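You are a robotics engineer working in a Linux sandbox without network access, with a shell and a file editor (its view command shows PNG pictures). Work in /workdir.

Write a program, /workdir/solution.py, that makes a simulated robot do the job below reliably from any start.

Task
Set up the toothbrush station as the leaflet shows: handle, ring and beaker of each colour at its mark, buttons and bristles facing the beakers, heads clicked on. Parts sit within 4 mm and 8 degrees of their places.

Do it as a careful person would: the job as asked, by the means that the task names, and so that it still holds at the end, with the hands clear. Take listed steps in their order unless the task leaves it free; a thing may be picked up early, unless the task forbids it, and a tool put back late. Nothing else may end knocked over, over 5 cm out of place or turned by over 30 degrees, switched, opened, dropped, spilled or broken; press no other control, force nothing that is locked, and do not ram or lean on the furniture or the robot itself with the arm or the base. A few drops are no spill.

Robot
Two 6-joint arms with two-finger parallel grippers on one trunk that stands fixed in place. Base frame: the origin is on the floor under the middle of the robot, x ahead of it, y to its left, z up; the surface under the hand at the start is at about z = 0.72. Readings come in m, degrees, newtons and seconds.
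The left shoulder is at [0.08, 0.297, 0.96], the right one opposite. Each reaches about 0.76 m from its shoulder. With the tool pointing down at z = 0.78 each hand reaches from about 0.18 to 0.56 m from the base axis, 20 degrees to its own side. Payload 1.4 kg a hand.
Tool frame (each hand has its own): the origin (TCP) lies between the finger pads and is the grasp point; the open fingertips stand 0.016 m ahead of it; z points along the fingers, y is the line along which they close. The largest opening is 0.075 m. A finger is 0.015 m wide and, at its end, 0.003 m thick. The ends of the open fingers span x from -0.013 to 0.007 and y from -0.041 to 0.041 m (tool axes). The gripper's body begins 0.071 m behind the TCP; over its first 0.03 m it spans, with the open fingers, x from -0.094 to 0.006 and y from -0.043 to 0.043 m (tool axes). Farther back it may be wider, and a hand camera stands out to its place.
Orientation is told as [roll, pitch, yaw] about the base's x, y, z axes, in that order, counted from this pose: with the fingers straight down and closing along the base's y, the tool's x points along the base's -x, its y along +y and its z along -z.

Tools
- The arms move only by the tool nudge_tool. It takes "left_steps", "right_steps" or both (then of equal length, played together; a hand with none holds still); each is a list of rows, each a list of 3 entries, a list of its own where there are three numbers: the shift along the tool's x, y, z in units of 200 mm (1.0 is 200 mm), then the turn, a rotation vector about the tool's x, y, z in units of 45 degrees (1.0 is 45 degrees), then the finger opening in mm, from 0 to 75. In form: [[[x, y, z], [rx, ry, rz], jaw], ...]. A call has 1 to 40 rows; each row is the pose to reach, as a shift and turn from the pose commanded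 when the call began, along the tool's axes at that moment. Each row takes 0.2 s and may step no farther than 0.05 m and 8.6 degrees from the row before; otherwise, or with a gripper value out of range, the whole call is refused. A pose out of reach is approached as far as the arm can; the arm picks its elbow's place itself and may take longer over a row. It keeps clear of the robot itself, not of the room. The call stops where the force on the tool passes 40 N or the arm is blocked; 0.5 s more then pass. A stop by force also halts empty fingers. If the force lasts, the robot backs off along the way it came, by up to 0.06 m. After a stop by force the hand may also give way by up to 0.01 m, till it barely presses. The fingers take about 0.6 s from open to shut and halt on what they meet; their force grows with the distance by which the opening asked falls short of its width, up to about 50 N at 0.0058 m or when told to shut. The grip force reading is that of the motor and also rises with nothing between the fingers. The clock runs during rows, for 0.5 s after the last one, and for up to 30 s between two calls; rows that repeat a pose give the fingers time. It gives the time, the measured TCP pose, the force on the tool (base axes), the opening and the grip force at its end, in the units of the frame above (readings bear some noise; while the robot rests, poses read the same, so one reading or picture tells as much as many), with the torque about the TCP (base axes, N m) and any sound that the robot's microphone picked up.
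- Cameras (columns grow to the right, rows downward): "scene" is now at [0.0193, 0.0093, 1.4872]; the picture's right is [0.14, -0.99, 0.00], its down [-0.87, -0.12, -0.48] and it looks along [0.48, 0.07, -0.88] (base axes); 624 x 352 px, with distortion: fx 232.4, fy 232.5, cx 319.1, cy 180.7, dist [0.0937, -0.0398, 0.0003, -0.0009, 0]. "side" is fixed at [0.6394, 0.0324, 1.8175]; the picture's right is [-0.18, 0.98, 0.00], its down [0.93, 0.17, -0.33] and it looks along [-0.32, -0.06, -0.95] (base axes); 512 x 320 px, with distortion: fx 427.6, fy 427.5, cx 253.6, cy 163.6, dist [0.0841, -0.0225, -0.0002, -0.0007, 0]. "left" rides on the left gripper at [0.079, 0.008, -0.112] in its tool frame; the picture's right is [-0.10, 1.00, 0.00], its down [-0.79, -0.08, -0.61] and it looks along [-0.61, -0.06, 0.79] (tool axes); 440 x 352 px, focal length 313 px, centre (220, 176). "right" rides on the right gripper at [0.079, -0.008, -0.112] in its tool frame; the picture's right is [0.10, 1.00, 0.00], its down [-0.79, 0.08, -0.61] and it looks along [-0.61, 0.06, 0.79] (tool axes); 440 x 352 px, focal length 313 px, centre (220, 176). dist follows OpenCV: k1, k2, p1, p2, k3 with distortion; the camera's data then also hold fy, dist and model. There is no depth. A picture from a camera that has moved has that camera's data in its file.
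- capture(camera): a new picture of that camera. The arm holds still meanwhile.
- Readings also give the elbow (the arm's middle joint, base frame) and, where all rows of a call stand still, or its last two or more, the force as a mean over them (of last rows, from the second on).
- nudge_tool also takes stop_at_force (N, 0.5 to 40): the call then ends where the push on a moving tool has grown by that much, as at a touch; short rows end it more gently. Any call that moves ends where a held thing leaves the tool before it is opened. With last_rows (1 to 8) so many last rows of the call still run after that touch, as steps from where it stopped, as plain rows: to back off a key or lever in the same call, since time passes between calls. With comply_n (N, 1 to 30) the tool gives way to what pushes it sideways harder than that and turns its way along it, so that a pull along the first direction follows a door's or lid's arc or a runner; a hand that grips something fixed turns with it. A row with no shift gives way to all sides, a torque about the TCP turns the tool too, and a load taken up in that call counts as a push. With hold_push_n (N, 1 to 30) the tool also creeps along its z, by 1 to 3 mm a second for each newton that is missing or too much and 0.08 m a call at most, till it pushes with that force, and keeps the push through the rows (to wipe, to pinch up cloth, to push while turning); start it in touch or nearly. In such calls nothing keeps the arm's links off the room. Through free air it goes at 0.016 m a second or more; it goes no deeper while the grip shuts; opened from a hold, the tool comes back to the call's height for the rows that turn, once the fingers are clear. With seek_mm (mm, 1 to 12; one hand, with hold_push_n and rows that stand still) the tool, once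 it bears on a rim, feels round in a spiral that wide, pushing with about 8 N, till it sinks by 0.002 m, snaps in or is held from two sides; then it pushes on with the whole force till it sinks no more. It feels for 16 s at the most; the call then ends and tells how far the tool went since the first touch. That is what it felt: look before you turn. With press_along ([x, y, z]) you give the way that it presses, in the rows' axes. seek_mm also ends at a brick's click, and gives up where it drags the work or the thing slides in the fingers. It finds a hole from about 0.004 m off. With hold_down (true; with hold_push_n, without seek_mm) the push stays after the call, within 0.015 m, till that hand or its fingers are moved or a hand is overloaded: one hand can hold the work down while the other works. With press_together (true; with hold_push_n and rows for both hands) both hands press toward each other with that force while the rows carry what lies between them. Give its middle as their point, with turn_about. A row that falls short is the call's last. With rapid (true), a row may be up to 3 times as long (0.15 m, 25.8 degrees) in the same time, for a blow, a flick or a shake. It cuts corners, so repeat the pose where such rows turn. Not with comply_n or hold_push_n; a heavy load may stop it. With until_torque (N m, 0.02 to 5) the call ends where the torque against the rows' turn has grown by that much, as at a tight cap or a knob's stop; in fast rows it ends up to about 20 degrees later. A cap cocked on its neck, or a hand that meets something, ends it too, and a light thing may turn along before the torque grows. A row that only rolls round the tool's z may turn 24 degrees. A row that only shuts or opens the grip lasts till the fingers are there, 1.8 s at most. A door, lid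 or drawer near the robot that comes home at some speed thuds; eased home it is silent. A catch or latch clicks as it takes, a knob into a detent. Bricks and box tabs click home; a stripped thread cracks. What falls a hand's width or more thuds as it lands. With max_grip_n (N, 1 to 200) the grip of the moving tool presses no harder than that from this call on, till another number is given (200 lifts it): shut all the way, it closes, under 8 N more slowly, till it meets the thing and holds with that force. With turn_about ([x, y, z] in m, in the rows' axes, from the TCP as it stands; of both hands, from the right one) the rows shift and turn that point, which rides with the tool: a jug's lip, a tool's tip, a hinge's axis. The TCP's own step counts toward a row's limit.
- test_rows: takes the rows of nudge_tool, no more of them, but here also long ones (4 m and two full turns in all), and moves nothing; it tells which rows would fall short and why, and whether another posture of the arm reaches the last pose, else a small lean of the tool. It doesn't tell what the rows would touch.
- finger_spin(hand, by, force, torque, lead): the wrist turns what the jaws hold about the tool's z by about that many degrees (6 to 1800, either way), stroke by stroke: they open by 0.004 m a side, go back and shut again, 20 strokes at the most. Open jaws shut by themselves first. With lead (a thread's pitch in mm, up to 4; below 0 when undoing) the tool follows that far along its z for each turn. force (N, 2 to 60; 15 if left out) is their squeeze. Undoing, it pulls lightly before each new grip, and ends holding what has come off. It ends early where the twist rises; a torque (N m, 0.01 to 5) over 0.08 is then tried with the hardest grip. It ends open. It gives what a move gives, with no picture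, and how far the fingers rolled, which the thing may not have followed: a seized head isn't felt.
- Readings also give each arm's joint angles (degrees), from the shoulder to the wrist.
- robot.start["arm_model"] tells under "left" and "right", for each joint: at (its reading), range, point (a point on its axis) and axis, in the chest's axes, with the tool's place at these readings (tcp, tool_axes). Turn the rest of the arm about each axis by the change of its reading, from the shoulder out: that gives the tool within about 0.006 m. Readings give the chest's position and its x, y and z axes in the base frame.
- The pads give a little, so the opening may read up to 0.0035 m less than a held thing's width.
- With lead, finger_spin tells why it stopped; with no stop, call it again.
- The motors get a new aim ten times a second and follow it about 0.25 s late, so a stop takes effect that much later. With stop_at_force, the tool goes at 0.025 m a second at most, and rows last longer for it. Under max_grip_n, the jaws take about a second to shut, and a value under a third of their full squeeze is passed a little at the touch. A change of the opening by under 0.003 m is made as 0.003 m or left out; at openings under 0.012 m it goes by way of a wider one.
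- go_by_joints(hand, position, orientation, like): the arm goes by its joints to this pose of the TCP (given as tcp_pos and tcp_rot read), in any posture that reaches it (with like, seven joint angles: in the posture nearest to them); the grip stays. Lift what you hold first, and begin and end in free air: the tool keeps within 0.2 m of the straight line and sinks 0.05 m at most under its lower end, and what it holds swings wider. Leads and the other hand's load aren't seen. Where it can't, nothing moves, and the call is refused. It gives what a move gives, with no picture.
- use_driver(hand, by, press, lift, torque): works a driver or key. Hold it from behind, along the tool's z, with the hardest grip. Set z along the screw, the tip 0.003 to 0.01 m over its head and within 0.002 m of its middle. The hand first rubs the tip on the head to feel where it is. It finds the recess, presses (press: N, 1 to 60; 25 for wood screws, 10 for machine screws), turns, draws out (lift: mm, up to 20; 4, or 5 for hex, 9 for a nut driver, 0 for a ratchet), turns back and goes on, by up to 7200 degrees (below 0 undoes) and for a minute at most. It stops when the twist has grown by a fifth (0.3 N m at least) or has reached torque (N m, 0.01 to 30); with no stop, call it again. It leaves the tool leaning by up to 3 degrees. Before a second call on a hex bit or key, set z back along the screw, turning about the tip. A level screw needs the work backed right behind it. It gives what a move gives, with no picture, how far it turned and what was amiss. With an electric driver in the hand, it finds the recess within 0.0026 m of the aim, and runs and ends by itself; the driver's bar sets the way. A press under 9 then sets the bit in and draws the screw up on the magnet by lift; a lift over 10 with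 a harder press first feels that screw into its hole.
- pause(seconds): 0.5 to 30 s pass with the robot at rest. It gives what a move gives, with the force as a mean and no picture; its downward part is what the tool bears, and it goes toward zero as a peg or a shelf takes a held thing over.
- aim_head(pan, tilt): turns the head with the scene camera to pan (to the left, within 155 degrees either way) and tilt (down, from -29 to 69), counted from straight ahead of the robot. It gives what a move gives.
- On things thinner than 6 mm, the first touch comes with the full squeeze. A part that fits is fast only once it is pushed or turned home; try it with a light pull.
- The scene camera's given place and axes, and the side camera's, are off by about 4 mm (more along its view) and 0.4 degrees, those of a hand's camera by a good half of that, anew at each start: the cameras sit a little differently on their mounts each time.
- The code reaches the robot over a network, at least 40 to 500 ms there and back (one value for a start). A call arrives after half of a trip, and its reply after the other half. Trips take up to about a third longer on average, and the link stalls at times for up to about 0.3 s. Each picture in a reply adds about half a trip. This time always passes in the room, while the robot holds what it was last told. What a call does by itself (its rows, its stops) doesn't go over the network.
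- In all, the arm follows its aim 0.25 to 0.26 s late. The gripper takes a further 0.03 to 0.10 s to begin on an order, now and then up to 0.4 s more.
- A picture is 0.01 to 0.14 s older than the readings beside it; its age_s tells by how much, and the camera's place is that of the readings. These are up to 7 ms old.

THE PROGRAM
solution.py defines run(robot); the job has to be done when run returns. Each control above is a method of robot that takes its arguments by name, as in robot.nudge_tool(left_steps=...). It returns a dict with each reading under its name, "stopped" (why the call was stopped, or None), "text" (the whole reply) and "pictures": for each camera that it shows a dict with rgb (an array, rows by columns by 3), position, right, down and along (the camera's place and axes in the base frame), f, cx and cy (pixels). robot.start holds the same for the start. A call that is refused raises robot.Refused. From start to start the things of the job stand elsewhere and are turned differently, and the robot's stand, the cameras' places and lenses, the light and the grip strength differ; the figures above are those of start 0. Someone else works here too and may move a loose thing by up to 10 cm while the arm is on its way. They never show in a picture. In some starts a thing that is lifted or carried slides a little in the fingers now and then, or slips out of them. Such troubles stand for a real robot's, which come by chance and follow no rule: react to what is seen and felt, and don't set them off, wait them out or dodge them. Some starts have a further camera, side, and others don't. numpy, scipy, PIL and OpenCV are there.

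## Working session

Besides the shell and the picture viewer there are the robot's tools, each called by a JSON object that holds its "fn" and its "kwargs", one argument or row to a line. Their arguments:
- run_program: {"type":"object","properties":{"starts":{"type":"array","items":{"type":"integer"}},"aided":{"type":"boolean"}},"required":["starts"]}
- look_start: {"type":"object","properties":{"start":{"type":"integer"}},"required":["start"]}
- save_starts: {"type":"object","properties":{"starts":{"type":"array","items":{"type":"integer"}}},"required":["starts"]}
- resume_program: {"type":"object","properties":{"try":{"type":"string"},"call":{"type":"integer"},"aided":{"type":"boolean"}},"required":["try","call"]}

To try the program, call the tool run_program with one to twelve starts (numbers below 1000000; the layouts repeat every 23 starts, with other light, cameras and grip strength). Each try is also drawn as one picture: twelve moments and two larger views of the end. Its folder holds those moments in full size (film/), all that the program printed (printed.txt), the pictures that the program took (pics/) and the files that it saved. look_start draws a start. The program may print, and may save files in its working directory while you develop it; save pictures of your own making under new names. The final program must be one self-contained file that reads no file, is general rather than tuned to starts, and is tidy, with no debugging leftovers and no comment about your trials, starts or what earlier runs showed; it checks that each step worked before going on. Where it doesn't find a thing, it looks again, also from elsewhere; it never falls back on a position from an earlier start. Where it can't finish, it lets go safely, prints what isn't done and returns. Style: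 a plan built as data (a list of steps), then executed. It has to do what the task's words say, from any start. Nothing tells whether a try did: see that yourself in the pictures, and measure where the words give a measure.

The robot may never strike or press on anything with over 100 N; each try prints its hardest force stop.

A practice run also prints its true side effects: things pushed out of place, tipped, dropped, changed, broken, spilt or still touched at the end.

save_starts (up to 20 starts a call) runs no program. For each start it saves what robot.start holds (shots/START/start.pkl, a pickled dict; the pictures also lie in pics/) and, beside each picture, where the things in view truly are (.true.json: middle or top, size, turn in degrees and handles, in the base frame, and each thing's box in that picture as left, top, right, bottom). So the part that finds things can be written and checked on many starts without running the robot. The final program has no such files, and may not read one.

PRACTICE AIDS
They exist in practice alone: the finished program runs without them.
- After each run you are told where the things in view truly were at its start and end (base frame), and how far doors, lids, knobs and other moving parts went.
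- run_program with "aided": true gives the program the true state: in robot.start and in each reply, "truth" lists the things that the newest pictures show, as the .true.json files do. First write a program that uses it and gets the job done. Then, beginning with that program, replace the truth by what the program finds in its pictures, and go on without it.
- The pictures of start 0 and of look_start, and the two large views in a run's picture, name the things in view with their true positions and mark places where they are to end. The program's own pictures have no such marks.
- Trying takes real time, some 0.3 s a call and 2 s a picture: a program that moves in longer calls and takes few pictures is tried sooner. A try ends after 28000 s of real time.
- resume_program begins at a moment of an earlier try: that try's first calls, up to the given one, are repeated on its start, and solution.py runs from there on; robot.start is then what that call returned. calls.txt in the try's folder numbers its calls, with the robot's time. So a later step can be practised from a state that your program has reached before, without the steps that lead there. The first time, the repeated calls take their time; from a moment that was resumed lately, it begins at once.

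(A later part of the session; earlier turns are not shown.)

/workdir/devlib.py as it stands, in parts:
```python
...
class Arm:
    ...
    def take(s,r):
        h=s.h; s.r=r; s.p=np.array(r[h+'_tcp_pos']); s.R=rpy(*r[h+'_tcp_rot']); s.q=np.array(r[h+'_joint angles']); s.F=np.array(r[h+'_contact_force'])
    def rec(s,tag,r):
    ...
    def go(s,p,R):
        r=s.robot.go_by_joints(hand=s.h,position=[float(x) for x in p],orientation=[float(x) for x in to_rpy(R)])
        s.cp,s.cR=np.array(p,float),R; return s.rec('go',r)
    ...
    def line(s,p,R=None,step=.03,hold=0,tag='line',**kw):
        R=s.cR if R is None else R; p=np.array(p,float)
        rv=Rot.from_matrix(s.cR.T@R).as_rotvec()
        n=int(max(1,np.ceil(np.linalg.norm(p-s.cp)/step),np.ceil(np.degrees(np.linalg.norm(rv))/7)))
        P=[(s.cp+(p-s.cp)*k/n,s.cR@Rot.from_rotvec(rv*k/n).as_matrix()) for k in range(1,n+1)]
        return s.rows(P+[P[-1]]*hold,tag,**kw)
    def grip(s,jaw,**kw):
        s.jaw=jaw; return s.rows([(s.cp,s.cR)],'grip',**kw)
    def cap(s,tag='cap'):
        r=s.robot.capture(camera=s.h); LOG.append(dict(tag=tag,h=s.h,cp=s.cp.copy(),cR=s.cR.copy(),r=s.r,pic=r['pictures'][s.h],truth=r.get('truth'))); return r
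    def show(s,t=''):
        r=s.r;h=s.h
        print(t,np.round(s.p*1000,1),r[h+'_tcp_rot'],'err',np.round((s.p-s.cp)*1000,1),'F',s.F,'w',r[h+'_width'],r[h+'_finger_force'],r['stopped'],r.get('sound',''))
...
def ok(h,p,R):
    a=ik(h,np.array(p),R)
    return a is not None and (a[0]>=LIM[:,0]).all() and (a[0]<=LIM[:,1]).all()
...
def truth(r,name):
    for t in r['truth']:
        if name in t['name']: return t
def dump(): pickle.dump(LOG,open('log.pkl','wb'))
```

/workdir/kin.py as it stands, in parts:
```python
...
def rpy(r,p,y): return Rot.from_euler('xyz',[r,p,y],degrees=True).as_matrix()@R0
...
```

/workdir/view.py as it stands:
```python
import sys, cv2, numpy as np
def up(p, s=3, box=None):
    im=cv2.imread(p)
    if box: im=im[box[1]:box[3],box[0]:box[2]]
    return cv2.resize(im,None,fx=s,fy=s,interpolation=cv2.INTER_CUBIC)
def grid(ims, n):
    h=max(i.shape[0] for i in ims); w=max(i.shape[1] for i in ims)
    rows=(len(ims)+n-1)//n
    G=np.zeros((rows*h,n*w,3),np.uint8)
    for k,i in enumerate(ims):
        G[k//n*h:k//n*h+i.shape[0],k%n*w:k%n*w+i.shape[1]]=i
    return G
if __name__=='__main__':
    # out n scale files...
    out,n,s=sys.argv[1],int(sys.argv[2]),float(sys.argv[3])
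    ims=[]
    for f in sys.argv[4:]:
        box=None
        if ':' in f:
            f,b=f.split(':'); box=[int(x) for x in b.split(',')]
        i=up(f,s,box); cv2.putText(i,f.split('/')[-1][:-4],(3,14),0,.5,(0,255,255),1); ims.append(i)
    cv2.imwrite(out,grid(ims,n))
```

View /workdir/runs/006_start1/film.png

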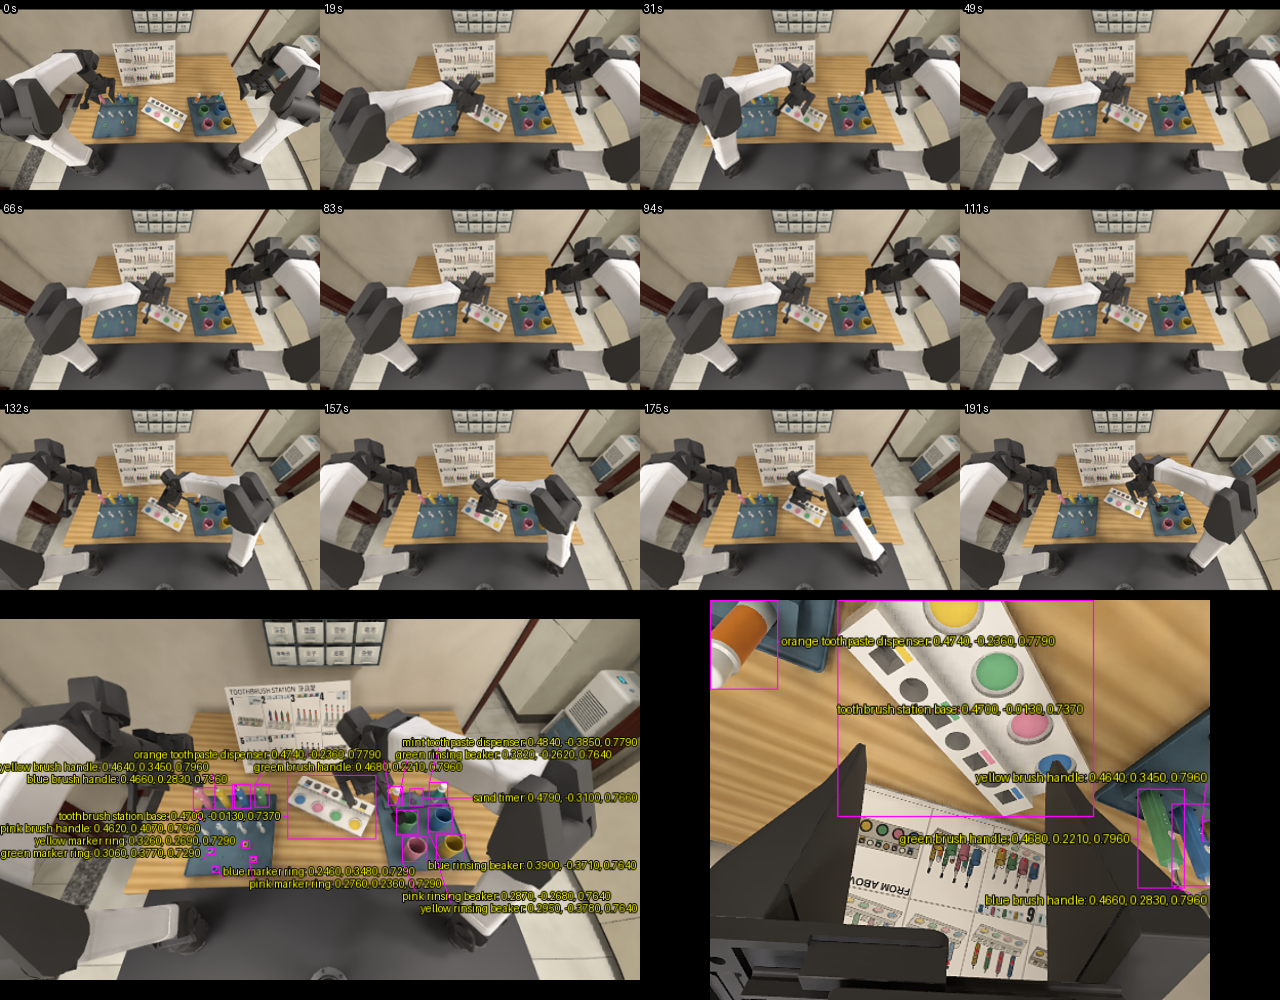

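```bash
cd /workdir; cat kin.py devlib.py > solution.py; cat >> solution.py <<'E'
def run(robot):
    np.set_printoptions(precision=2,suppress=True)
    arms={h:Arm(robot,h) for h in ('left','right')}
    for h,s in (('left',1),('right',-1)):
        a=arms[h]; a.go([.35,.33*s,1.02],rpy(0,-25,0))
    h='left'; a=arms[h]
    a.line([.36,.1,.95],rpy(0,-15,-20))
    B=truth(robot.start,'base')
    for k in range(4):
        c=np.array(B['centre']); y=np.radians(B['yaw']); back=np.array([-np.sin(y),np.cos(y),0])
        g=c+.041*back; yaw=(B['yaw']+40+90)%180-90-40
        print(g,yaw,ok(h,[g[0],g[1],.80],rpy(0,0,yaw)))
        a.line([g[0],g[1],.79],rpy(0,0,yaw),hold=5); B=truth(a.cap(),'base')
        if np.linalg.norm(np.array(B['centre'])-c)<.002: break
    a.line([g[0],g[1],.753],step=.01); a.show('down'); a.cap()
    a.grip(0); a.show('grip'); a.cap()
    a.line([g[0],g[1],.79],step=.005); a.show('lift'); print(truth(a.cap(),'base'))
    t=60 if yaw<-40 else -60
    a.line([g[0]-.06,g[1]+.0,.79],rpy(0,0,yaw+t),step=.005); a.show('turn'); print(truth(a.cap(),'base'))
    a.line([g[0]-.06,g[1]+.0,.753],step=.005); a.show('set');
    a.grip(75); a.line(a.cp+[0,0,.05]); a.cap()
    a.line([.36,.1,.95],rpy(0,-15,-20))
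    robot.capture(camera='scene')
    dump()
E
```

```text
(no output)
```

{"fn": "run_program", "kwargs": {
  "starts": [0,10],
  "aided": true
}}

```text
start 0: the program ran to its end; ended at 24 s after 19 calls; force stops 0; side effects: none; picture: runs/007_start0/film.png
truly, at the start (base frame, m): toothbrush station base middle [0.414, 0.006, 0.737], turned -100.0 degrees; blue brush handle middle [0.47, 0.284, 0.796], turned -90.0 degrees; blue marker ring middle [0.336, 0.312, 0.729], turned 57.0 degrees; pink brush handle middle [0.47, 0.408, 0.796], turned -90.0 degrees; pink marker ring middle [0.29, 0.222, 0.729], turned -90.0 degrees; green brush handle middle [0.47, 0.222, 0.796], turned -90.0 degrees; green marker ring middle [0.309, 0.471, 0.724], turned -50.0 degrees; yellow brush handle middle [0.47, 0.346, 0.796], turned -90.0 degrees; yellow marker ring middle [0.325, 0.268, 0.729], turned 18.0 degrees; blue rinsing beaker middle [0.385, -0.37, 0.764], turned -90.0 degrees; pink rinsing beaker middle [0.29, -0.26, 0.764], turned -90.0 degrees; green rinsing beaker middle [0.385, -0.26, 0.764], turned -90.0 degrees; yellow rinsing beaker middle [0.29, -0.37, 0.764], turned -90.0 degrees; mint toothpaste dispenser middle [0.478, -0.39, 0.779], turned -90.0 degrees; sand timer middle [0.429, -0.201, 0.766], turned -154.0 degrees; orange toothpaste dispenser middle [0.478, -0.24, 0.779], turned -90.0 degrees
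truly, at the end (base frame, m): toothbrush station base middle [0.347, -0.018, 0.737], turned -43.0 degrees; blue brush handle middle [0.47, 0.284, 0.796], turned -90.0 degrees; blue marker ring middle [0.336, 0.312, 0.729], turned 57.0 degrees; pink brush handle middle [0.47, 0.408, 0.796], turned -90.0 degrees; pink marker ring middle [0.29, 0.222, 0.729], turned -90.0 degrees; green brush handle middle [0.47, 0.222, 0.796], turned -90.0 degrees; green marker ring middle [0.309, 0.471, 0.724], turned -50.0 degrees; yellow brush handle middle [0.47, 0.346, 0.796], turned -90.0 degrees; yellow marker ring middle [0.325, 0.268, 0.729], turned 18.0 degrees; blue rinsing beaker middle [0.385, -0.37, 0.764], turned -90.0 degrees; pink rinsing beaker middle [0.29, -0.26, 0.764], turned -90.0 degrees; green rinsing beaker middle [0.385, -0.26, 0.764], turned -90.0 degrees; yellow rinsing beaker middle [0.29, -0.37, 0.764], turned -90.0 degrees; mint toothpaste dispenser middle [0.478, -0.39, 0.779], turned -90.0 degrees; sand timer middle [0.429, -0.201, 0.766], turned -154.0 degrees; orange toothpaste dispenser middle [0.478, -0.24, 0.779], turned -90.0 degrees
[ 0.45 -0.    0.74] -100.0 True
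down [455.9  -1.7 756. ] [0.2, -0.4, -99.9] err [ 1.5 -0.6  3. ] F [-0.4  0.3  0.5] w 0.075 0.1 None 
grip [454.4  -1.7 754.9] [-0.2, -0.1, -99.8] err [ 0.  -0.6  1.9] F [-1.   1.1  0.6] w 0.0445 49.7 None 
lift [453.6  -0.9 760. ] [-1.0, 0.0, -99.7] err [ -0.8   0.2 -30. ] F [ -0.8   1.3 -10.6] w 0.044 47.9 None 
{'name': 'toothbrush station base', 'centre': [0.414, 0.006, 0.739], 'size': [0.296, 0.124, 0.034], 'yaw': -100.0, 'tilt': 2, 'foot_top_z': [0.72, 0.757]}
turn [380.8  12.4 762.4] [-0.4, 5.0, -42.9] err [-13.6  13.5 -27.6] F [-5.7  6.8 -8. ] w 0.0438 47.3 None 
{'name': 'toothbrush station base', 'centre': [0.347, -0.018, 0.739], 'size': [0.296, 0.124, 0.034], 'yaw': -43.0, 'tilt': 2, 'foot_top_z': [0.72, 0.757]}
set [380.   11.2 758.1] [-1.8, 4.6, -43.2] err [-14.4  12.3   5.1] F [1.6 0.5 2.4] w 0.0438 47.7 None

start 10: the program ran to its end; ended at 26 s after 19 calls; force stops 0; side effects: none; picture: runs/007_start10/film.png
truly, at the start (base frame, m): toothbrush station base middle [0.438, 0.1, 0.737], turned -80.0 degrees; blue brush handle middle [0.52, 0.384, 0.796], turned -90.0 degrees; blue marker ring middle [0.328, 0.454, 0.729], turned -70.0 degrees; pink brush handle middle [0.52, 0.508, 0.796], turned -90.0 degrees; pink marker ring middle [0.297, 0.357, 0.729], turned 162.0 degrees; green brush handle middle [0.52, 0.322, 0.796], turned -90.0 degrees; green marker ring middle [0.313, 0.521, 0.729], turned -13.0 degrees; yellow brush handle middle [0.52, 0.446, 0.796], turned -90.0 degrees; yellow marker ring middle [0.382, 0.431, 0.729], turned -158.0 degrees; blue rinsing beaker middle [0.435, -0.27, 0.764], turned -90.0 degrees; pink rinsing beaker middle [0.34, -0.16, 0.764], turned -90.0 degrees; green rinsing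 beaker middle [0.435, -0.16, 0.764], turned -90.0 degrees; yellow rinsing beaker middle [0.34, -0.27, 0.764], turned -90.0 degrees; mint toothpaste dispenser middle [0.528, -0.29, 0.779], turned -90.0 degrees; sand timer middle [0.528, -0.215, 0.766], turned -90.0 degrees; orange toothpaste dispenser middle [0.528, -0.14, 0.779], turned -90.0 degrees
truly, at the end (base frame, m): toothbrush station base middle [0.391, 0.079, 0.737], turned -22.0 degrees; blue brush handle middle [0.52, 0.384, 0.796], turned -90.0 degrees; blue marker ring middle [0.328, 0.454, 0.729], turned -70.0 degrees; pink brush handle middle [0.52, 0.508, 0.796], turned -90.0 degrees; pink marker ring middle [0.297, 0.357, 0.729], turned 162.0 degrees; green brush handle middle [0.52, 0.322, 0.796], turned -90.0 degrees; green marker ring middle [0.313, 0.521, 0.729], turned -13.0 degrees; yellow brush handle middle [0.52, 0.446, 0.796], turned -90.0 degrees; yellow marker ring middle [0.382, 0.431, 0.729], turned -158.0 degrees; blue rinsing beaker middle [0.435, -0.27, 0.764], turned -90.0 degrees; pink rinsing beaker middle [0.34, -0.16, 0.764], turned -90.0 degrees; green rinsing beaker middle [0.435, -0.16, 0.764], turned -90.0 degrees; yellow rinsing beaker middle [0.34, -0.27, 0.764], turned -90.0 degrees; mint toothpaste dispenser middle [0.528, -0.29, 0.779], turned -90.0 degrees; sand timer middle [0.528, -0.215, 0.766], turned -90.0 degrees; orange toothpaste dispenser middle [0.528, -0.14, 0.779], turned -90.0 degrees
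[0.48 0.11 0.74] -80.0 True
down [478.4 106.3 755.4] [0.1, -0.3, -80.1] err [ 0.  -0.8  2.4] F [-8.   4.   1.1] w 0.075 0.1 None 
grip [477.3 105.9 754.4] [-0.2, -0.1, -80.2] err [-1.1 -1.2  1.4] F [0.8 0.4 0.2] w 0.0439 52.5 None 
lift [476.5 107.  756.8] [-0.5, 0.0, -80.2] err [ -1.9  -0.1 -33.2] F [  0.4   0.1 -11.2] w 0.0439 51.8 None 
{'name': 'toothbrush station base', 'centre': [0.438, 0.1, 0.737], 'size': [0.296, 0.124, 0.034], 'yaw': -80.0, 'tilt': 0, 'foot_top_z': [0.72, 0.754]}
turn [406.4 115.  762.9] [0.3, 3.4, -22.3] err [-12.    7.9 -27.1] F [  4.3  -1.3 -10.8] w 0.0439 51.4 None 
{'name': 'toothbrush station base', 'centre': [0.391, 0.079, 0.74], 'size': [0.296, 0.124, 0.034], 'yaw': -22.0, 'tilt': 3, 'foot_top_z': [0.72, 0.76]}
set [406.7 114.3 757.9] [-1.0, 3.0, -22.7] err [-11.7   7.2   4.9] F [-3.1  3.2  2.1] w 0.0439 52.0 None
```

```bash
cd /workdir; python3 - <<'E'
import pickle,cv2,numpy as np
from view import grid
L=[e for e in pickle.load(open('runs/006_start1/log.pkl','rb')) if e['tag']=='view']
ims=[]
for i,e in enumerate(L[:12]):
    im=cv2.cvtColor(e['pic']['rgb'],cv2.COLOR_RGB2BGR).copy(); cv2.putText(im,str(i),(3,14),0,.5,(0,255,255),1); ims.append(im)
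cv2.imwrite('v/a.png',grid(ims,4))
print(L[0]['pic'].keys(), L[0]['pic']['f'], L[25]['pic']['f'])
import glob
print([pickle.load(open(f'shots/{s}/start.pkl','rb'))['pictures']['left']['f'] for s in range(23)])
print([pickle.load(open(f'shots/{s}/start.pkl','rb'))['pictures']['left'].get('dist') for s in range(23)])
from kin import *
np.set_printoptions(precision=4,suppress=True)
for s in range(0,23,4):
    d=pickle.load(open(f'shots/{s}/start.pkl','rb'))
    for h in ('left','right'):
        R=rpy(*d[h+'_tcp_rot']); P=d['pictures'][h]
        print(s,h,R.T@(P['position']-d[h+'_tcp_pos']),R.T@P['along'],R.T@P['right'],P['cx'],P['cy'])
E
```

```text
dict_keys(['position', 'right', 'down', 'along', 'f', 'cx', 'cy', 'age_s', 'rgb']) 312.6 312.6
[312.6, 312.6, 312.6, 312.6, 312.6, 312.6, 312.6, 312.6, 312.6, 312.6, 312.6, 312.6, 312.6, 312.6, 312.6, 312.6, 312.6, 312.6, 312.6, 312.6, 312.6, 312.6, 312.6]
[None, None, None, None, None, None, None, None, None, None, None, None, None, None, None, None, None, None, None, None, None, None, None]
0 left [ 0.0783  0.0075 -0.1117] [-0.6095 -0.0593  0.7905] [-0.0973  0.9952 -0.0004] 220.0 176.0
0 right [ 0.0789 -0.0076 -0.1121] [-0.6095  0.0606  0.7905] [ 0.0984  0.9952 -0.0004] 220.0 176.0
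4 left [ 0.0787  0.0084 -0.1117] [-0.6092 -0.0598  0.7907] [-0.0959  0.9954  0.0012] 220.0 176.0
4 right [ 0.0794 -0.0078 -0.1121] [-0.6088  0.0605  0.7909] [0.0993 0.995  0.0002] 220.0 176.0
8 left [ 0.0799  0.007  -0.1116] [-0.6098 -0.0608  0.7903] [-0.0989  0.9951  0.0003] 220.0 176.0
8 right [ 0.0795 -0.0078 -0.1123] [-0.6091  0.0589  0.791 ] [ 0.096   0.9954 -0.0002] 220.0 176.0
12 left [ 0.0801  0.0071 -0.1119] [-0.6085 -0.0607  0.7913] [-0.0987  0.9951  0.0004] 220.0 176.0
12 right [ 0.0794 -0.0081 -0.112 ] [-0.608   0.0578  0.7918] [0.0966 0.9954 0.0015] 220.0 176.0
16 left [ 0.0801  0.0085 -0.1116] [-0.6087 -0.0597  0.7911] [-0.0981  0.9951 -0.0005] 220.0 176.0
16 right [ 0.0796 -0.0074 -0.112 ] [-0.6082  0.0596  0.7915] [ 0.0969  0.9953 -0.0005] 220.0 176.0
20 left [ 0.0797  0.0069 -0.1118] [-0.6096 -0.0599  0.7905] [-0.098   0.9952 -0.0002] 220.0 176.0
20 right [ 0.0794 -0.0084 -0.1121] [-0.6091  0.0602  0.7909] [ 0.0978  0.9952 -0.0005] 220.0 176.0
```

View /workdir/v/a.png

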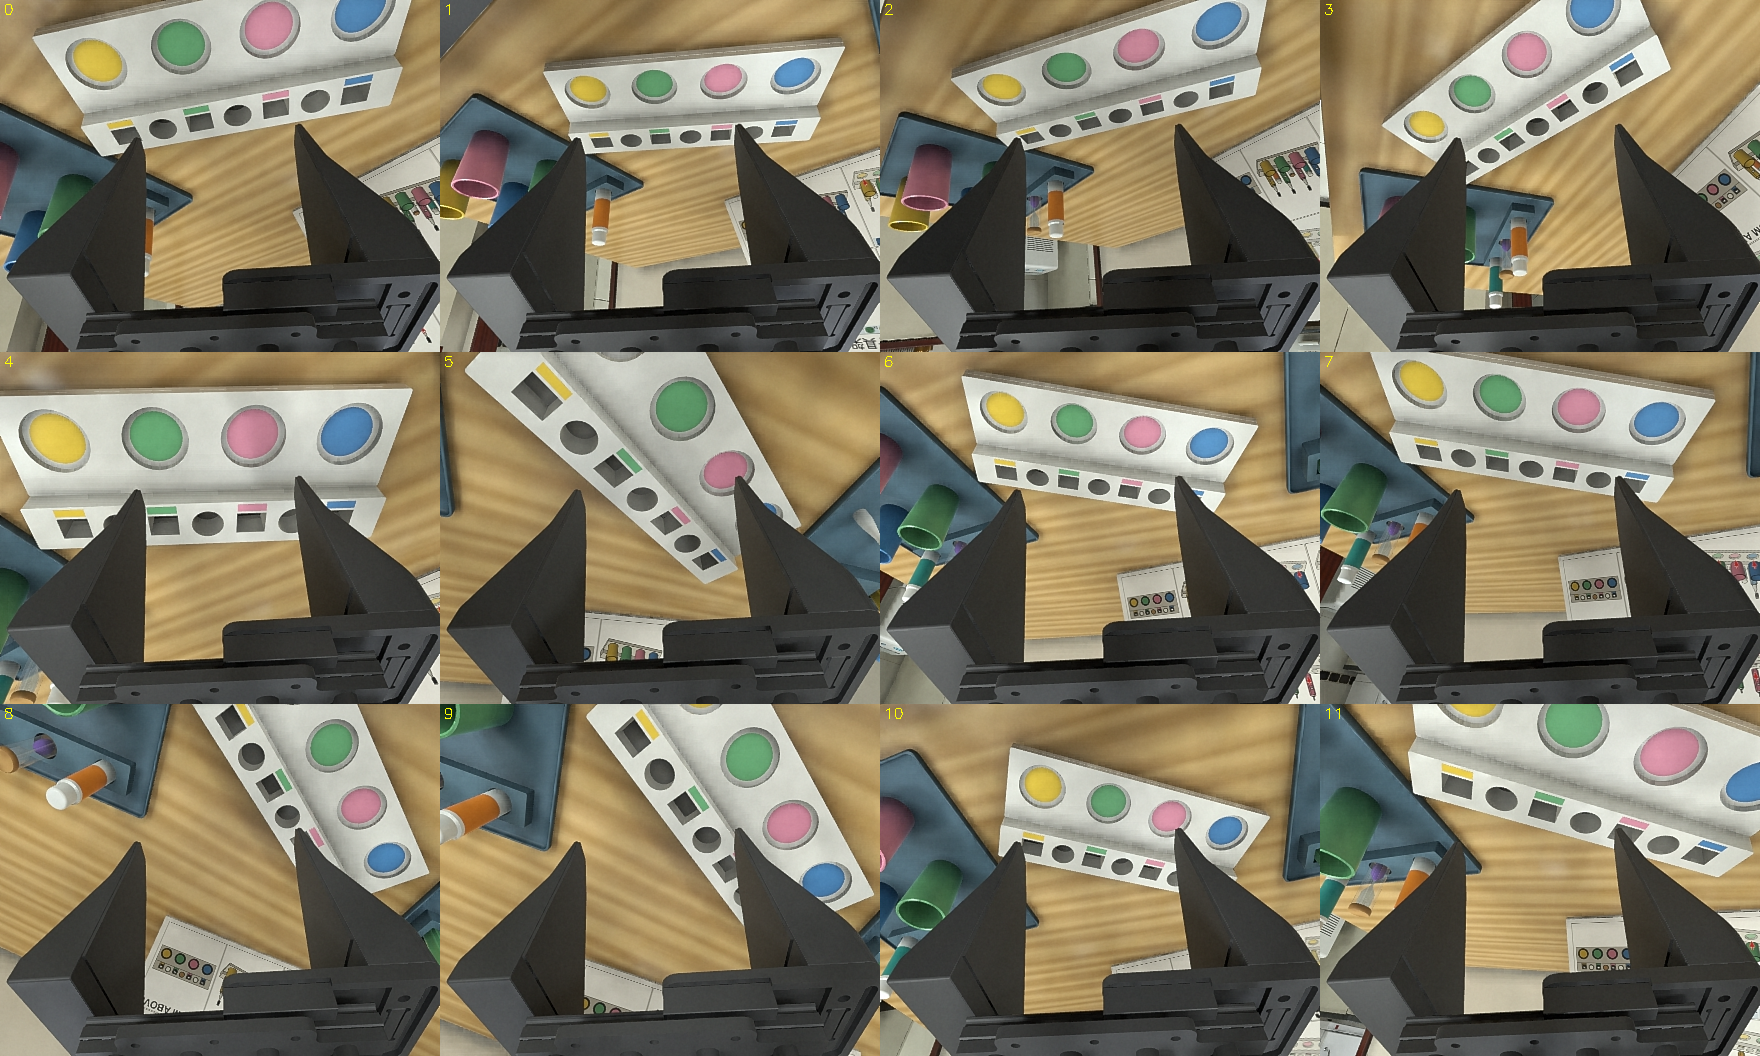

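```bash
cd /workdir; python3 - <<'E'
import pickle,cv2,numpy as np
from view import grid
L=[e for e in pickle.load(open('runs/006_start1/log.pkl','rb')) if e['tag']=='view']
ims=[]
for i in (4,5):
    im=cv2.cvtColor(L[i]['pic']['rgb'],cv2.COLOR_RGB2BGR)[:220]
    ims.append(cv2.resize(im,None,fx=4,fy=4,interpolation=cv2.INTER_CUBIC))
cv2.imwrite('v/a.png',grid(ims,1))
from kin import *
np.set_printoptions(precision=4,suppress=True)
for e in L[::4]:
    h=e['h'];d=e['r']; R=rpy(*d[h+'_tcp_rot']); P=e['pic']
    print(h,R.T@(P['position']-d[h+'_tcp_pos']),R.T@P['along'],R.T@P['right'])
E
```

```text
left [ 0.0797  0.008  -0.112 ] [-0.6105 -0.0608  0.7897] [-0.0974  0.9952  0.0012]
left [ 0.0804  0.0082 -0.1118] [-0.6081 -0.061   0.7915] [-0.0992  0.995   0.0005]
left [ 0.0804  0.0078 -0.1136] [-0.6089 -0.065   0.7906] [-0.0986  0.9951  0.0061]
left [ 0.0795  0.008  -0.1118] [-0.6096 -0.0599  0.7905] [-0.098   0.9951 -0.0003]
left [ 0.0808  0.0072 -0.1119] [-0.6084 -0.0599  0.7914] [-0.0959  0.9954  0.0014]
right [ 0.0794 -0.0077 -0.1128] [-0.6077  0.0625  0.7917] [ 0.0988  0.9951 -0.0026]
right [ 0.0797 -0.0077 -0.1122] [-0.61    0.0626  0.7899] [ 0.0988  0.9951 -0.0024]
right [ 0.0798 -0.0076 -0.1121] [-0.6078  0.0601  0.7919] [0.0984 0.9951 0.0001]
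right [ 0.08   -0.0069 -0.112 ] [-0.6071  0.0615  0.7923] [ 0.0996  0.995  -0.0009]
right [ 0.0797 -0.0078 -0.1119] [-0.608   0.0588  0.7917] [0.0973 0.9953 0.0008]
```

View /workdir/v/a.png

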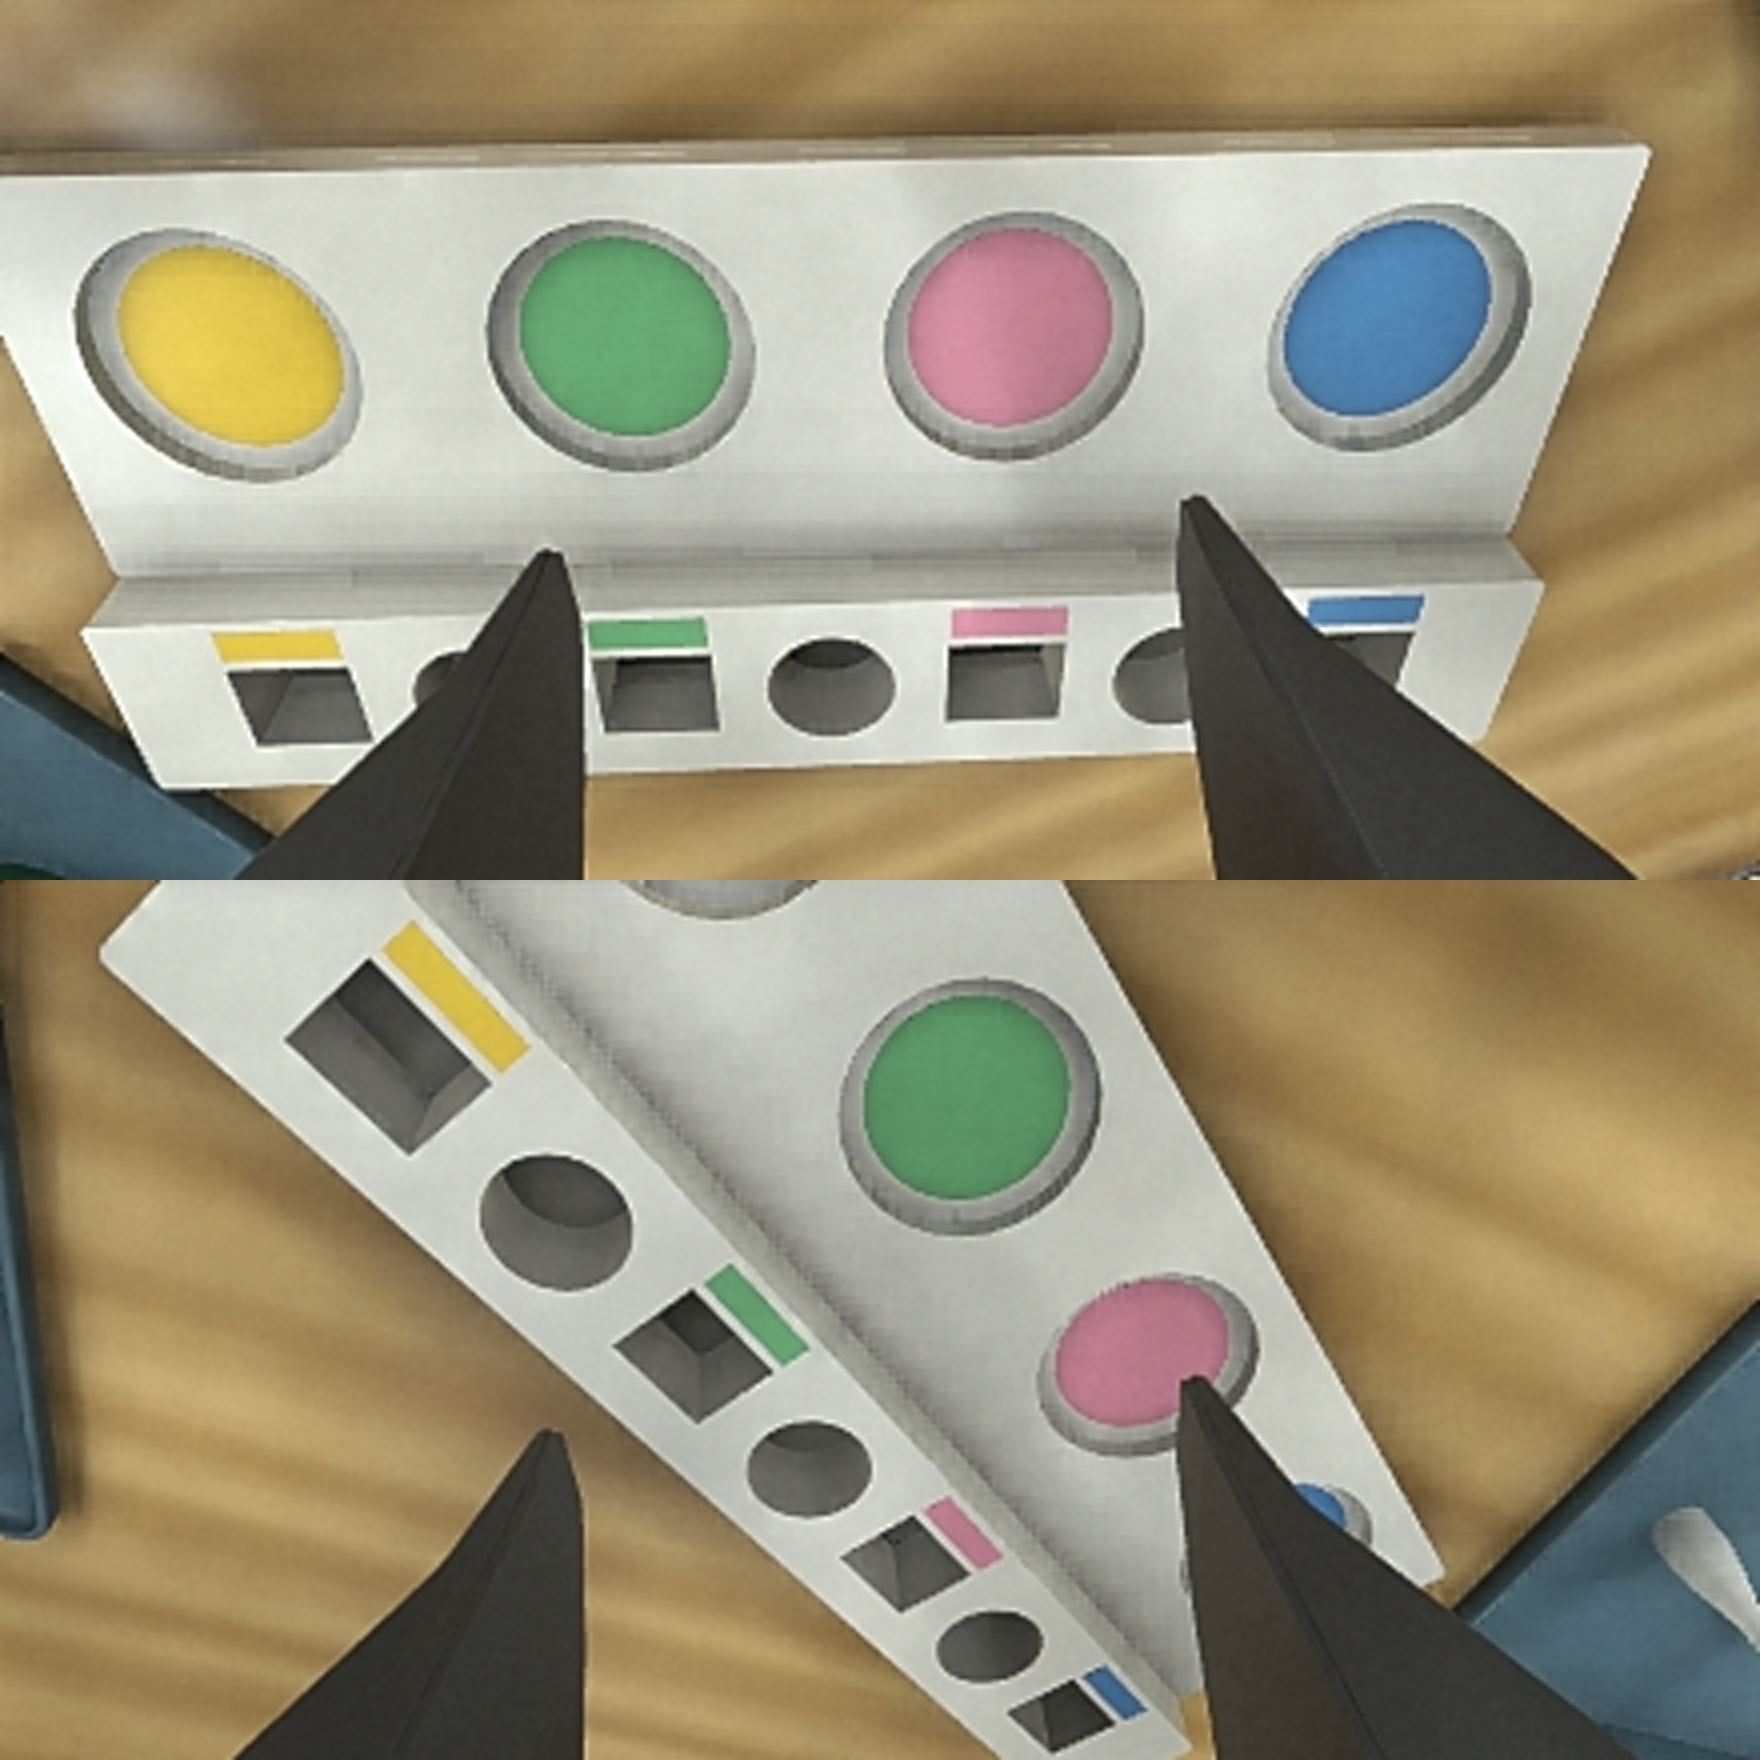

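```bash
cd /workdir; cat > /tmp/a.py <<'E'
import pickle,cv2,numpy as np
from scipy.optimize import least_squares
from scipy.spatial.transform import Rotation as Rot
np.set_printoptions(precision=1,suppress=True)
L=[e for e in pickle.load(open('runs/006_start1/log.pkl','rb')) if e['tag']=='view']
def campose(P):
    Rb=Rot.from_euler('z',-121,degrees=True).as_matrix(); c=np.array([.38,-.003,.72])
    return Rb.T@np.array([P['right'],P['down'],P['along']]).T, Rb.T@(P['position']-c)
def px(a): return np.array(a)/4-.375
R,t=campose(L[4]['pic'])
uv=px([(1652,147),(1507,537),(120,577),(1543,581),(81,630),(163,790),(1482,740)])
def X(hp): return np.array([(-.148,-.062,hp),(-.148,.018,hp),(.148,.018,hp),(-.148,.018,.034),(.148,.018,.034),(.148,.062,.034),(-.148,.062,.034)])
def f(x):
    Rc=R@Rot.from_rotvec(x[:3]).as_matrix(); q=(X(x[6])-t-x[3:6])@Rc
    return (q[:,:2]/q[:,2:]*312.6+[219.5,175.5]-uv).ravel()
s=least_squares(f,[0,0,0,0,0,0,.012]); print(np.degrees(s.x[:3]),s.x[3:]*1000,s.fun)
Rc=R@Rot.from_rotvec(s.x[:3]).as_matrix(); tc=t+s.x[3:6]
def bp(p,z):
    d=Rc@np.append((px(p)-[219.5,175.5])/312.6,1); return (tc+d*(z-tc[2])/d[2])[:2]*1000
for n,p in dict(stripe=[(952,610),(1068,606),(1066,635),(951,639)],hole=[(949,647),(1065,644),(1060,717),(946,721)],round=[(768,688),(896,684),(832,637),(832,735)],yh=[(228,670),(344,667),(372,742),(258,745)]).items(): print(n,[bp(q,.034) for q in p])
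print('recess',[bp(q,s.x[6]) for q in [(885,345),(1145,320),(1018,211),(1010,462)]])
print('disc',[bp(q,s.x[6]-.004) for q in [(907,335),(1112,320),(1012,228),(1005,427)]])
E
python3 /tmp/a.py
```

```text
[-1.6 -0.9 -5.4] [ 2.4 -9.2 -0.2 16.1] [-0.2  0.2  0.1 -0.5 -0.3  0.3  0.5  0.1  0.1 -0.2  0.2 -0.1 -0.4  0.2]
stripe [array([-25.2,  20.3]), array([-49.1,  20.3]), array([-49.4,  27.7]), array([-25.3,  27.7])]
hole [array([-24.9,  29.8]), array([-49.4,  30.1]), array([-50.1,  50.2]), array([-24.9,  50.2])]
round [array([13.4, 39.1]), array([-13.9,  39.3]), array([-0.6, 26.2]), array([ 0.2, 53.1])]
yh [array([123.2,  29.4]), array([99.8, 29.7]), array([99.5, 50.3]), array([123.7,  50. ])]
recess [array([-12.6, -29. ]), array([-61.8, -32.7]), array([-36.3, -53.4]), array([-38. ,  -3.3])]
disc [array([-17. , -29.1]), array([-56.5, -31.1]), array([-36., -49.]), array([-37.1,  -9.1])]
```

```bash
cd /workdir; cat > fitbase.py <<'E'
import pickle,cv2,numpy as np,sys
from scipy.spatial.transform import Rotation as Rot
from view import grid
np.set_printoptions(precision=2,suppress=True,linewidth=170)
names='pitch hp top yfront py pw pd ry rr recy recr discr discz sy0 sy1 sw W'.split()
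D0=np.array([74,16,34,18,40,24.6,20.6,40,13.6,-28.5,25,20,12,20.2,27.7,24,62])*1e-3
def model(D):
    d=dict(zip(names,D)); C=[]
    def poly(P,kind,n=6):
        P=np.array(P); Q=np.roll(P,-1,0)
        for a,b in zip(P,Q): line(a,b,kind,n)
    def line(a,b,kind,n):
        a,b=np.array(a),np.array(b)
        for t in np.linspace(.2,.8,n) if n<10 else np.linspace(.03,.97,n): C.append((a+(b-a)*t,(b-a)/np.linalg.norm(b-a),kind))
    def circ(x,y,z,r,kind,n=32):
        for a in np.arange(n)*2*np.pi/n: C.append((np.array([x+r*np.cos(a),y+r*np.sin(a),z]),np.array([-np.sin(a),np.cos(a),0]),kind))
    def rect(x,y0,y1,w,z,kind): poly([(x-w/2,y0,z),(x+w/2,y0,z),(x+w/2,y1,z),(x-w/2,y1,z)],kind,5)
    for k in range(4):
        x=(k-1.5)*d['pitch']
        circ(x,d['recy'],d['discz'],d['discr'],0); circ(x,d['recy'],d['hp'],d['recr'],1)
        rect(x,d['sy0'],d['sy1'],d['sw'],d['top'],0); rect(x,d['py']-d['pd']/2,d['py']+d['pd']/2,d['pw'],d['top'],1)
        if k<3: circ(x+d['pitch']/2,d['ry'],d['top'],d['rr'],1,20)
    W=d['W']
    line((-.148,-W,d['hp']),(.148,-W,d['hp']),2,40); line((.148,-W,d['hp']),(.148,0,d['hp']),2,12); line((-.148,0,d['hp']),(-.148,-W,d['hp']),2,12)
    line((.148,d['yfront'],d['top']),(.148,W,d['top']),2,10);line((.148,W,d['top']),(-.148,W,d['top']),2,40);line((-.148,W,d['top']),(-.148,d['yfront'],d['top']),2,10)
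    return np.array([c[0] for c in C]),np.array([c[1] for c in C]),np.array([c[2] for c in C])
def proj(R,t,X):
    q=(X-t)@R; return q[:,:2]/q[:,2:]*312.6+[219.5,175.5]
def samp(im,P): return cv2.remap(im,P[...,0].astype('f4'),P[...,1].astype('f4'),cv2.INTER_CUBIC,borderMode=cv2.BORDER_REPLICATE)
def measure(im,R,t,X,T,K,rng):
    uv=proj(R,t,X); tg=proj(R,t,X+T*1e-4)-uv; tg/=np.linalg.norm(tg,axis=1)[:,None]; n=np.c_[-tg[:,1],tg[:,0]]  # outward
    s=np.arange(-rng-2,rng+2.01,.25)
    pr=sum(samp(im,uv[:,None]+s[None,:,None]*n[:,None]+k*tg[:,None]) for k in (-1,0,1))/3
    mn=pr.min(2); ch=pr.max(2)-mn
    sig=np.where((K==0)[:,None],-ch+0*mn,np.where((K==1)[:,None],mn,-mn))
    g=np.zeros_like(sig); g[:,3:-3]=sig[:,6:]-sig[:,:-6]; g[:,:8]=0; g[:,-8:]=0
    i=g.argmax(1); r=np.arange(len(i)); i=np.clip(i,1,len(s)-2)
    a,b,c=g[r,i-1],g[r,i],g[r,i+1]; off=s[i]+.25*np.clip(.5*(a-c)/(a-2*b+c-1e-6),-.5,.5)
    dark=(pr.max(2).min(1)<75)&(K!=1) | (K==1)&(mn[:,-1]<90)
    ok=(b>10)&(a>0)&(c>0)&(uv>4).all(1)&(uv<[436,348]).all(1)&~dark
    return uv+off[:,None]*n,n,ok
def blobs(rgb):
    hsv=cv2.cvtColor(rgb,cv2.COLOR_RGB2HSV_FULL).astype(float); H=hsv[...,0]*360/256; S=hsv[...,1]/255; V=hsv[...,2]
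    return [(abs((H-h+180)%360-180)<w)&(S>s)&(V>110) for h,w,s in ((208,20,.4),(345,22,.2),(120,35,.25),(47,9,.6))]
def fit_view(P,c,yaw,D=D0):
    Rb=Rot.from_euler('z',yaw,degrees=True).as_matrix()
    R0=Rb.T@np.array([P['right'],P['down'],P['along']]).T; t=Rb.T@(P['position']-c)
    R0=Rot.from_matrix(R0).as_matrix()
    im=cv2.GaussianBlur(P['rgb'].astype('f4'),(0,0),.6)
    X,T,K=model(D); M=blobs(P['rgb'])
    a=np.arange(12)*np.pi/6
    pts=np.array([[( (k-1.5)*.074+r*np.cos(b),-.0285+r*np.sin(b),.012) for b in a for r in (.008,.017)]+[((k-1.5)*.074+x,.024,.034) for x in np.linspace(-.01,.01,12)] for k in range(4)])
    best=(-1,)
    Ms=[cv2.GaussianBlur(m.astype('f4'),(0,0),2) for m in M]
    for rz in np.radians(np.arange(-9,10,1.5)):
      R=R0@Rot.from_rotvec([0,0,rz]).as_matrix(); g=np.mgrid[-45:46:3,-45:46:3].reshape(2,-1).T
      sc=sum(cv2.remap(Ms[k],*(lambda q:(q[...,0].astype('f4'),q[...,1].astype('f4')))(proj(R,t,pts[k])[None]+g[:,None]),cv2.INTER_LINEAR).sum(1) for k in range(4))
      i=sc.argmax()
      if sc[i]>best[0]: best=(sc[i],R@Rot.from_rotvec([g[i,1]/312,-g[i,0]/312,0]).as_matrix())
    R=best[1]
    for rng in (6,5,4,3,3,2,2,2):
        m,n,ok=measure(im,R,t,X,T,K,rng)
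        if rng>4: ok&=K==0
        for it in range(3):
            r,J=rj(R,t,X[ok],m[ok],n[ok]); w=1/(1+(r/(rng*.25))**2)
            dx=-np.linalg.solve(J.T@(J*w[:,None])+np.diag([1e2]*3+[1e4]*3),J.T@(w*r)); R=R@Rot.from_rotvec(dx[:3]).as_matrix(); t=t+dx[3:]
    return dict(R=R,t=t,im=im,Rb=Rb,c=c,rms=np.median(abs(r)),n=ok.sum())
def rj(R,t,X,m,n):
    f=lambda R,t:((proj(R,t,X)-m)*n).sum(1); r=f(R,t); e=1e-6
    return r,np.array([(f(R@Rot.from_rotvec(v*e).as_matrix(),t)-r)/e for v in np.eye(3)]+[(f(R,t+v*e)-r)/e for v in np.eye(3)]).T
if __name__=='__main__':
    L=[e for e in pickle.load(open('runs/006_start1/log.pkl','rb')) if e['tag']=='view']
    V=[fit_view(e['pic'],np.array([.38,-.003,.72]),-121) for e in L]
    print([(round(v['rms'],2),int(v['n'])) for v in V])
    for part in (V[:20],V[20:]):
      D=D0.copy(); use=[v for v in part if v['rms']<.5]
      for it in range(8):
        X,T,K=model(D); dX=[(model(D+1e-6*e)[0]-X) for e in np.eye(len(D))]; A=np.eye(len(D))*1e4; b=np.zeros(len(D)); st=[]
        for v in use:
            m,n,ok=measure(v['im'],v['R'],v['t'],X,T,K,2); r,J=rj(v['R'],v['t'],X[ok],m[ok],n[ok])
            JD=np.array([(((proj(v['R'],v['t'],(X+d)[ok])-m[ok])*n[ok]).sum(1)-r)/1e-6 for d in dX]).T
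            w=1/(1+(r/.4)**2); Hc=np.linalg.inv(J.T@(J*w[:,None])); B=J.T@(JD*w[:,None]); gc=J.T@(w*r)
            A+=JD.T@(JD*w[:,None])-B.T@Hc@B; b+=JD.T@(w*r)-B.T@Hc@gc; st.append((Hc,B,gc)); v['rms']=np.median(abs(r))
        A[2,2]+=1e12; dD=-np.linalg.solve(A,b); D+=dD
        for v,(Hc,B,gc) in zip(use,st):
            dx=-Hc@(gc+B@dD); v['R']=v['R']@Rot.from_rotvec(dx[:3]).as_matrix(); v['t']=v['t']+dx[3:]
      print({k:round(float(x)*1000,2) for k,x in zip(names,D)},np.mean([v['rms'] for v in use]))
    pickle.dump([(e['h'],e['r'],{k:x for k,x in e['pic'].items() if k!='rgb'},v['Rb']@v['R'],v['Rb']@v['t']+v['c'],v['rms']) for e,v in zip(L,V)],open('v/views1.pkl','wb'))
E
python3 fitbase.py
```

```text
[(np.float64(0.21), 486), (np.float64(0.21), 555), (np.float64(0.21), 540), (np.float64(0.19), 487), (np.float64(0.24), 495), (np.float64(0.19), 428), (np.float64(0.2), 536), (np.float64(0.2), 543), (np.float64(0.23), 384), (np.float64(0.22), 380), (np.float64(0.18), 494), (np.float64(0.21), 419), (np.float64(0.2), 436), (np.float64(0.21), 544), (np.float64(0.22), 531), (np.float64(0.2), 503), (np.float64(0.17), 515), (np.float64(0.19), 474), (np.float64(0.21), 519), (np.float64(0.22), 396), (np.float64(0.33), 406), (np.float64(0.34), 550), (np.float64(0.33), 412), (np.float64(0.32), 400), (np.float64(0.39), 414), (np.float64(0.34), 484), (np.float64(0.34), 398), (np.float64(0.32), 368), (np.float64(0.34), 411), (np.float64(0.36), 444), (np.float64(0.34), 456), (np.float64(0.38), 501), (np.float64(0.32), 493), (np.float64(0.36), 487), (np.float64(0.32), 398), (np.float64(0.41), 470), (np.float64(0.33), 527), (np.float64(0.35), 519), (np.float64(0.34), 515), (np.float64(0.32), 413)]
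{'pitch': 73.98, 'hp': 15.65, 'top': 34.0, 'yfront': 18.0, 'py': 39.98, 'pw': 24.57, 'pd': 20.5, 'ry': 39.94, 'rr': 13.38, 'recy': -27.95, 'recr': 24.86, 'discr': 19.62, 'discz': 9.89, 'sy0': 20.62, 'sy1': 27.26, 'sw': 23.48, 'W': 62.07} 0.08551731538027593
{'pitch': 73.84, 'hp': 15.42, 'top': 34.0, 'yfront': 18.0, 'py': 39.87, 'pw': 24.19, 'pd': 20.1, 'ry': 39.84, 'rr': 13.21, 'recy': -27.87, 'recr': 24.76, 'discr': 19.36, 'discz': 9.8, 'sy0': 20.71, 'sy1': 26.83, 'sw': 23.18, 'W': 62.12} 0.13965334715321956
```

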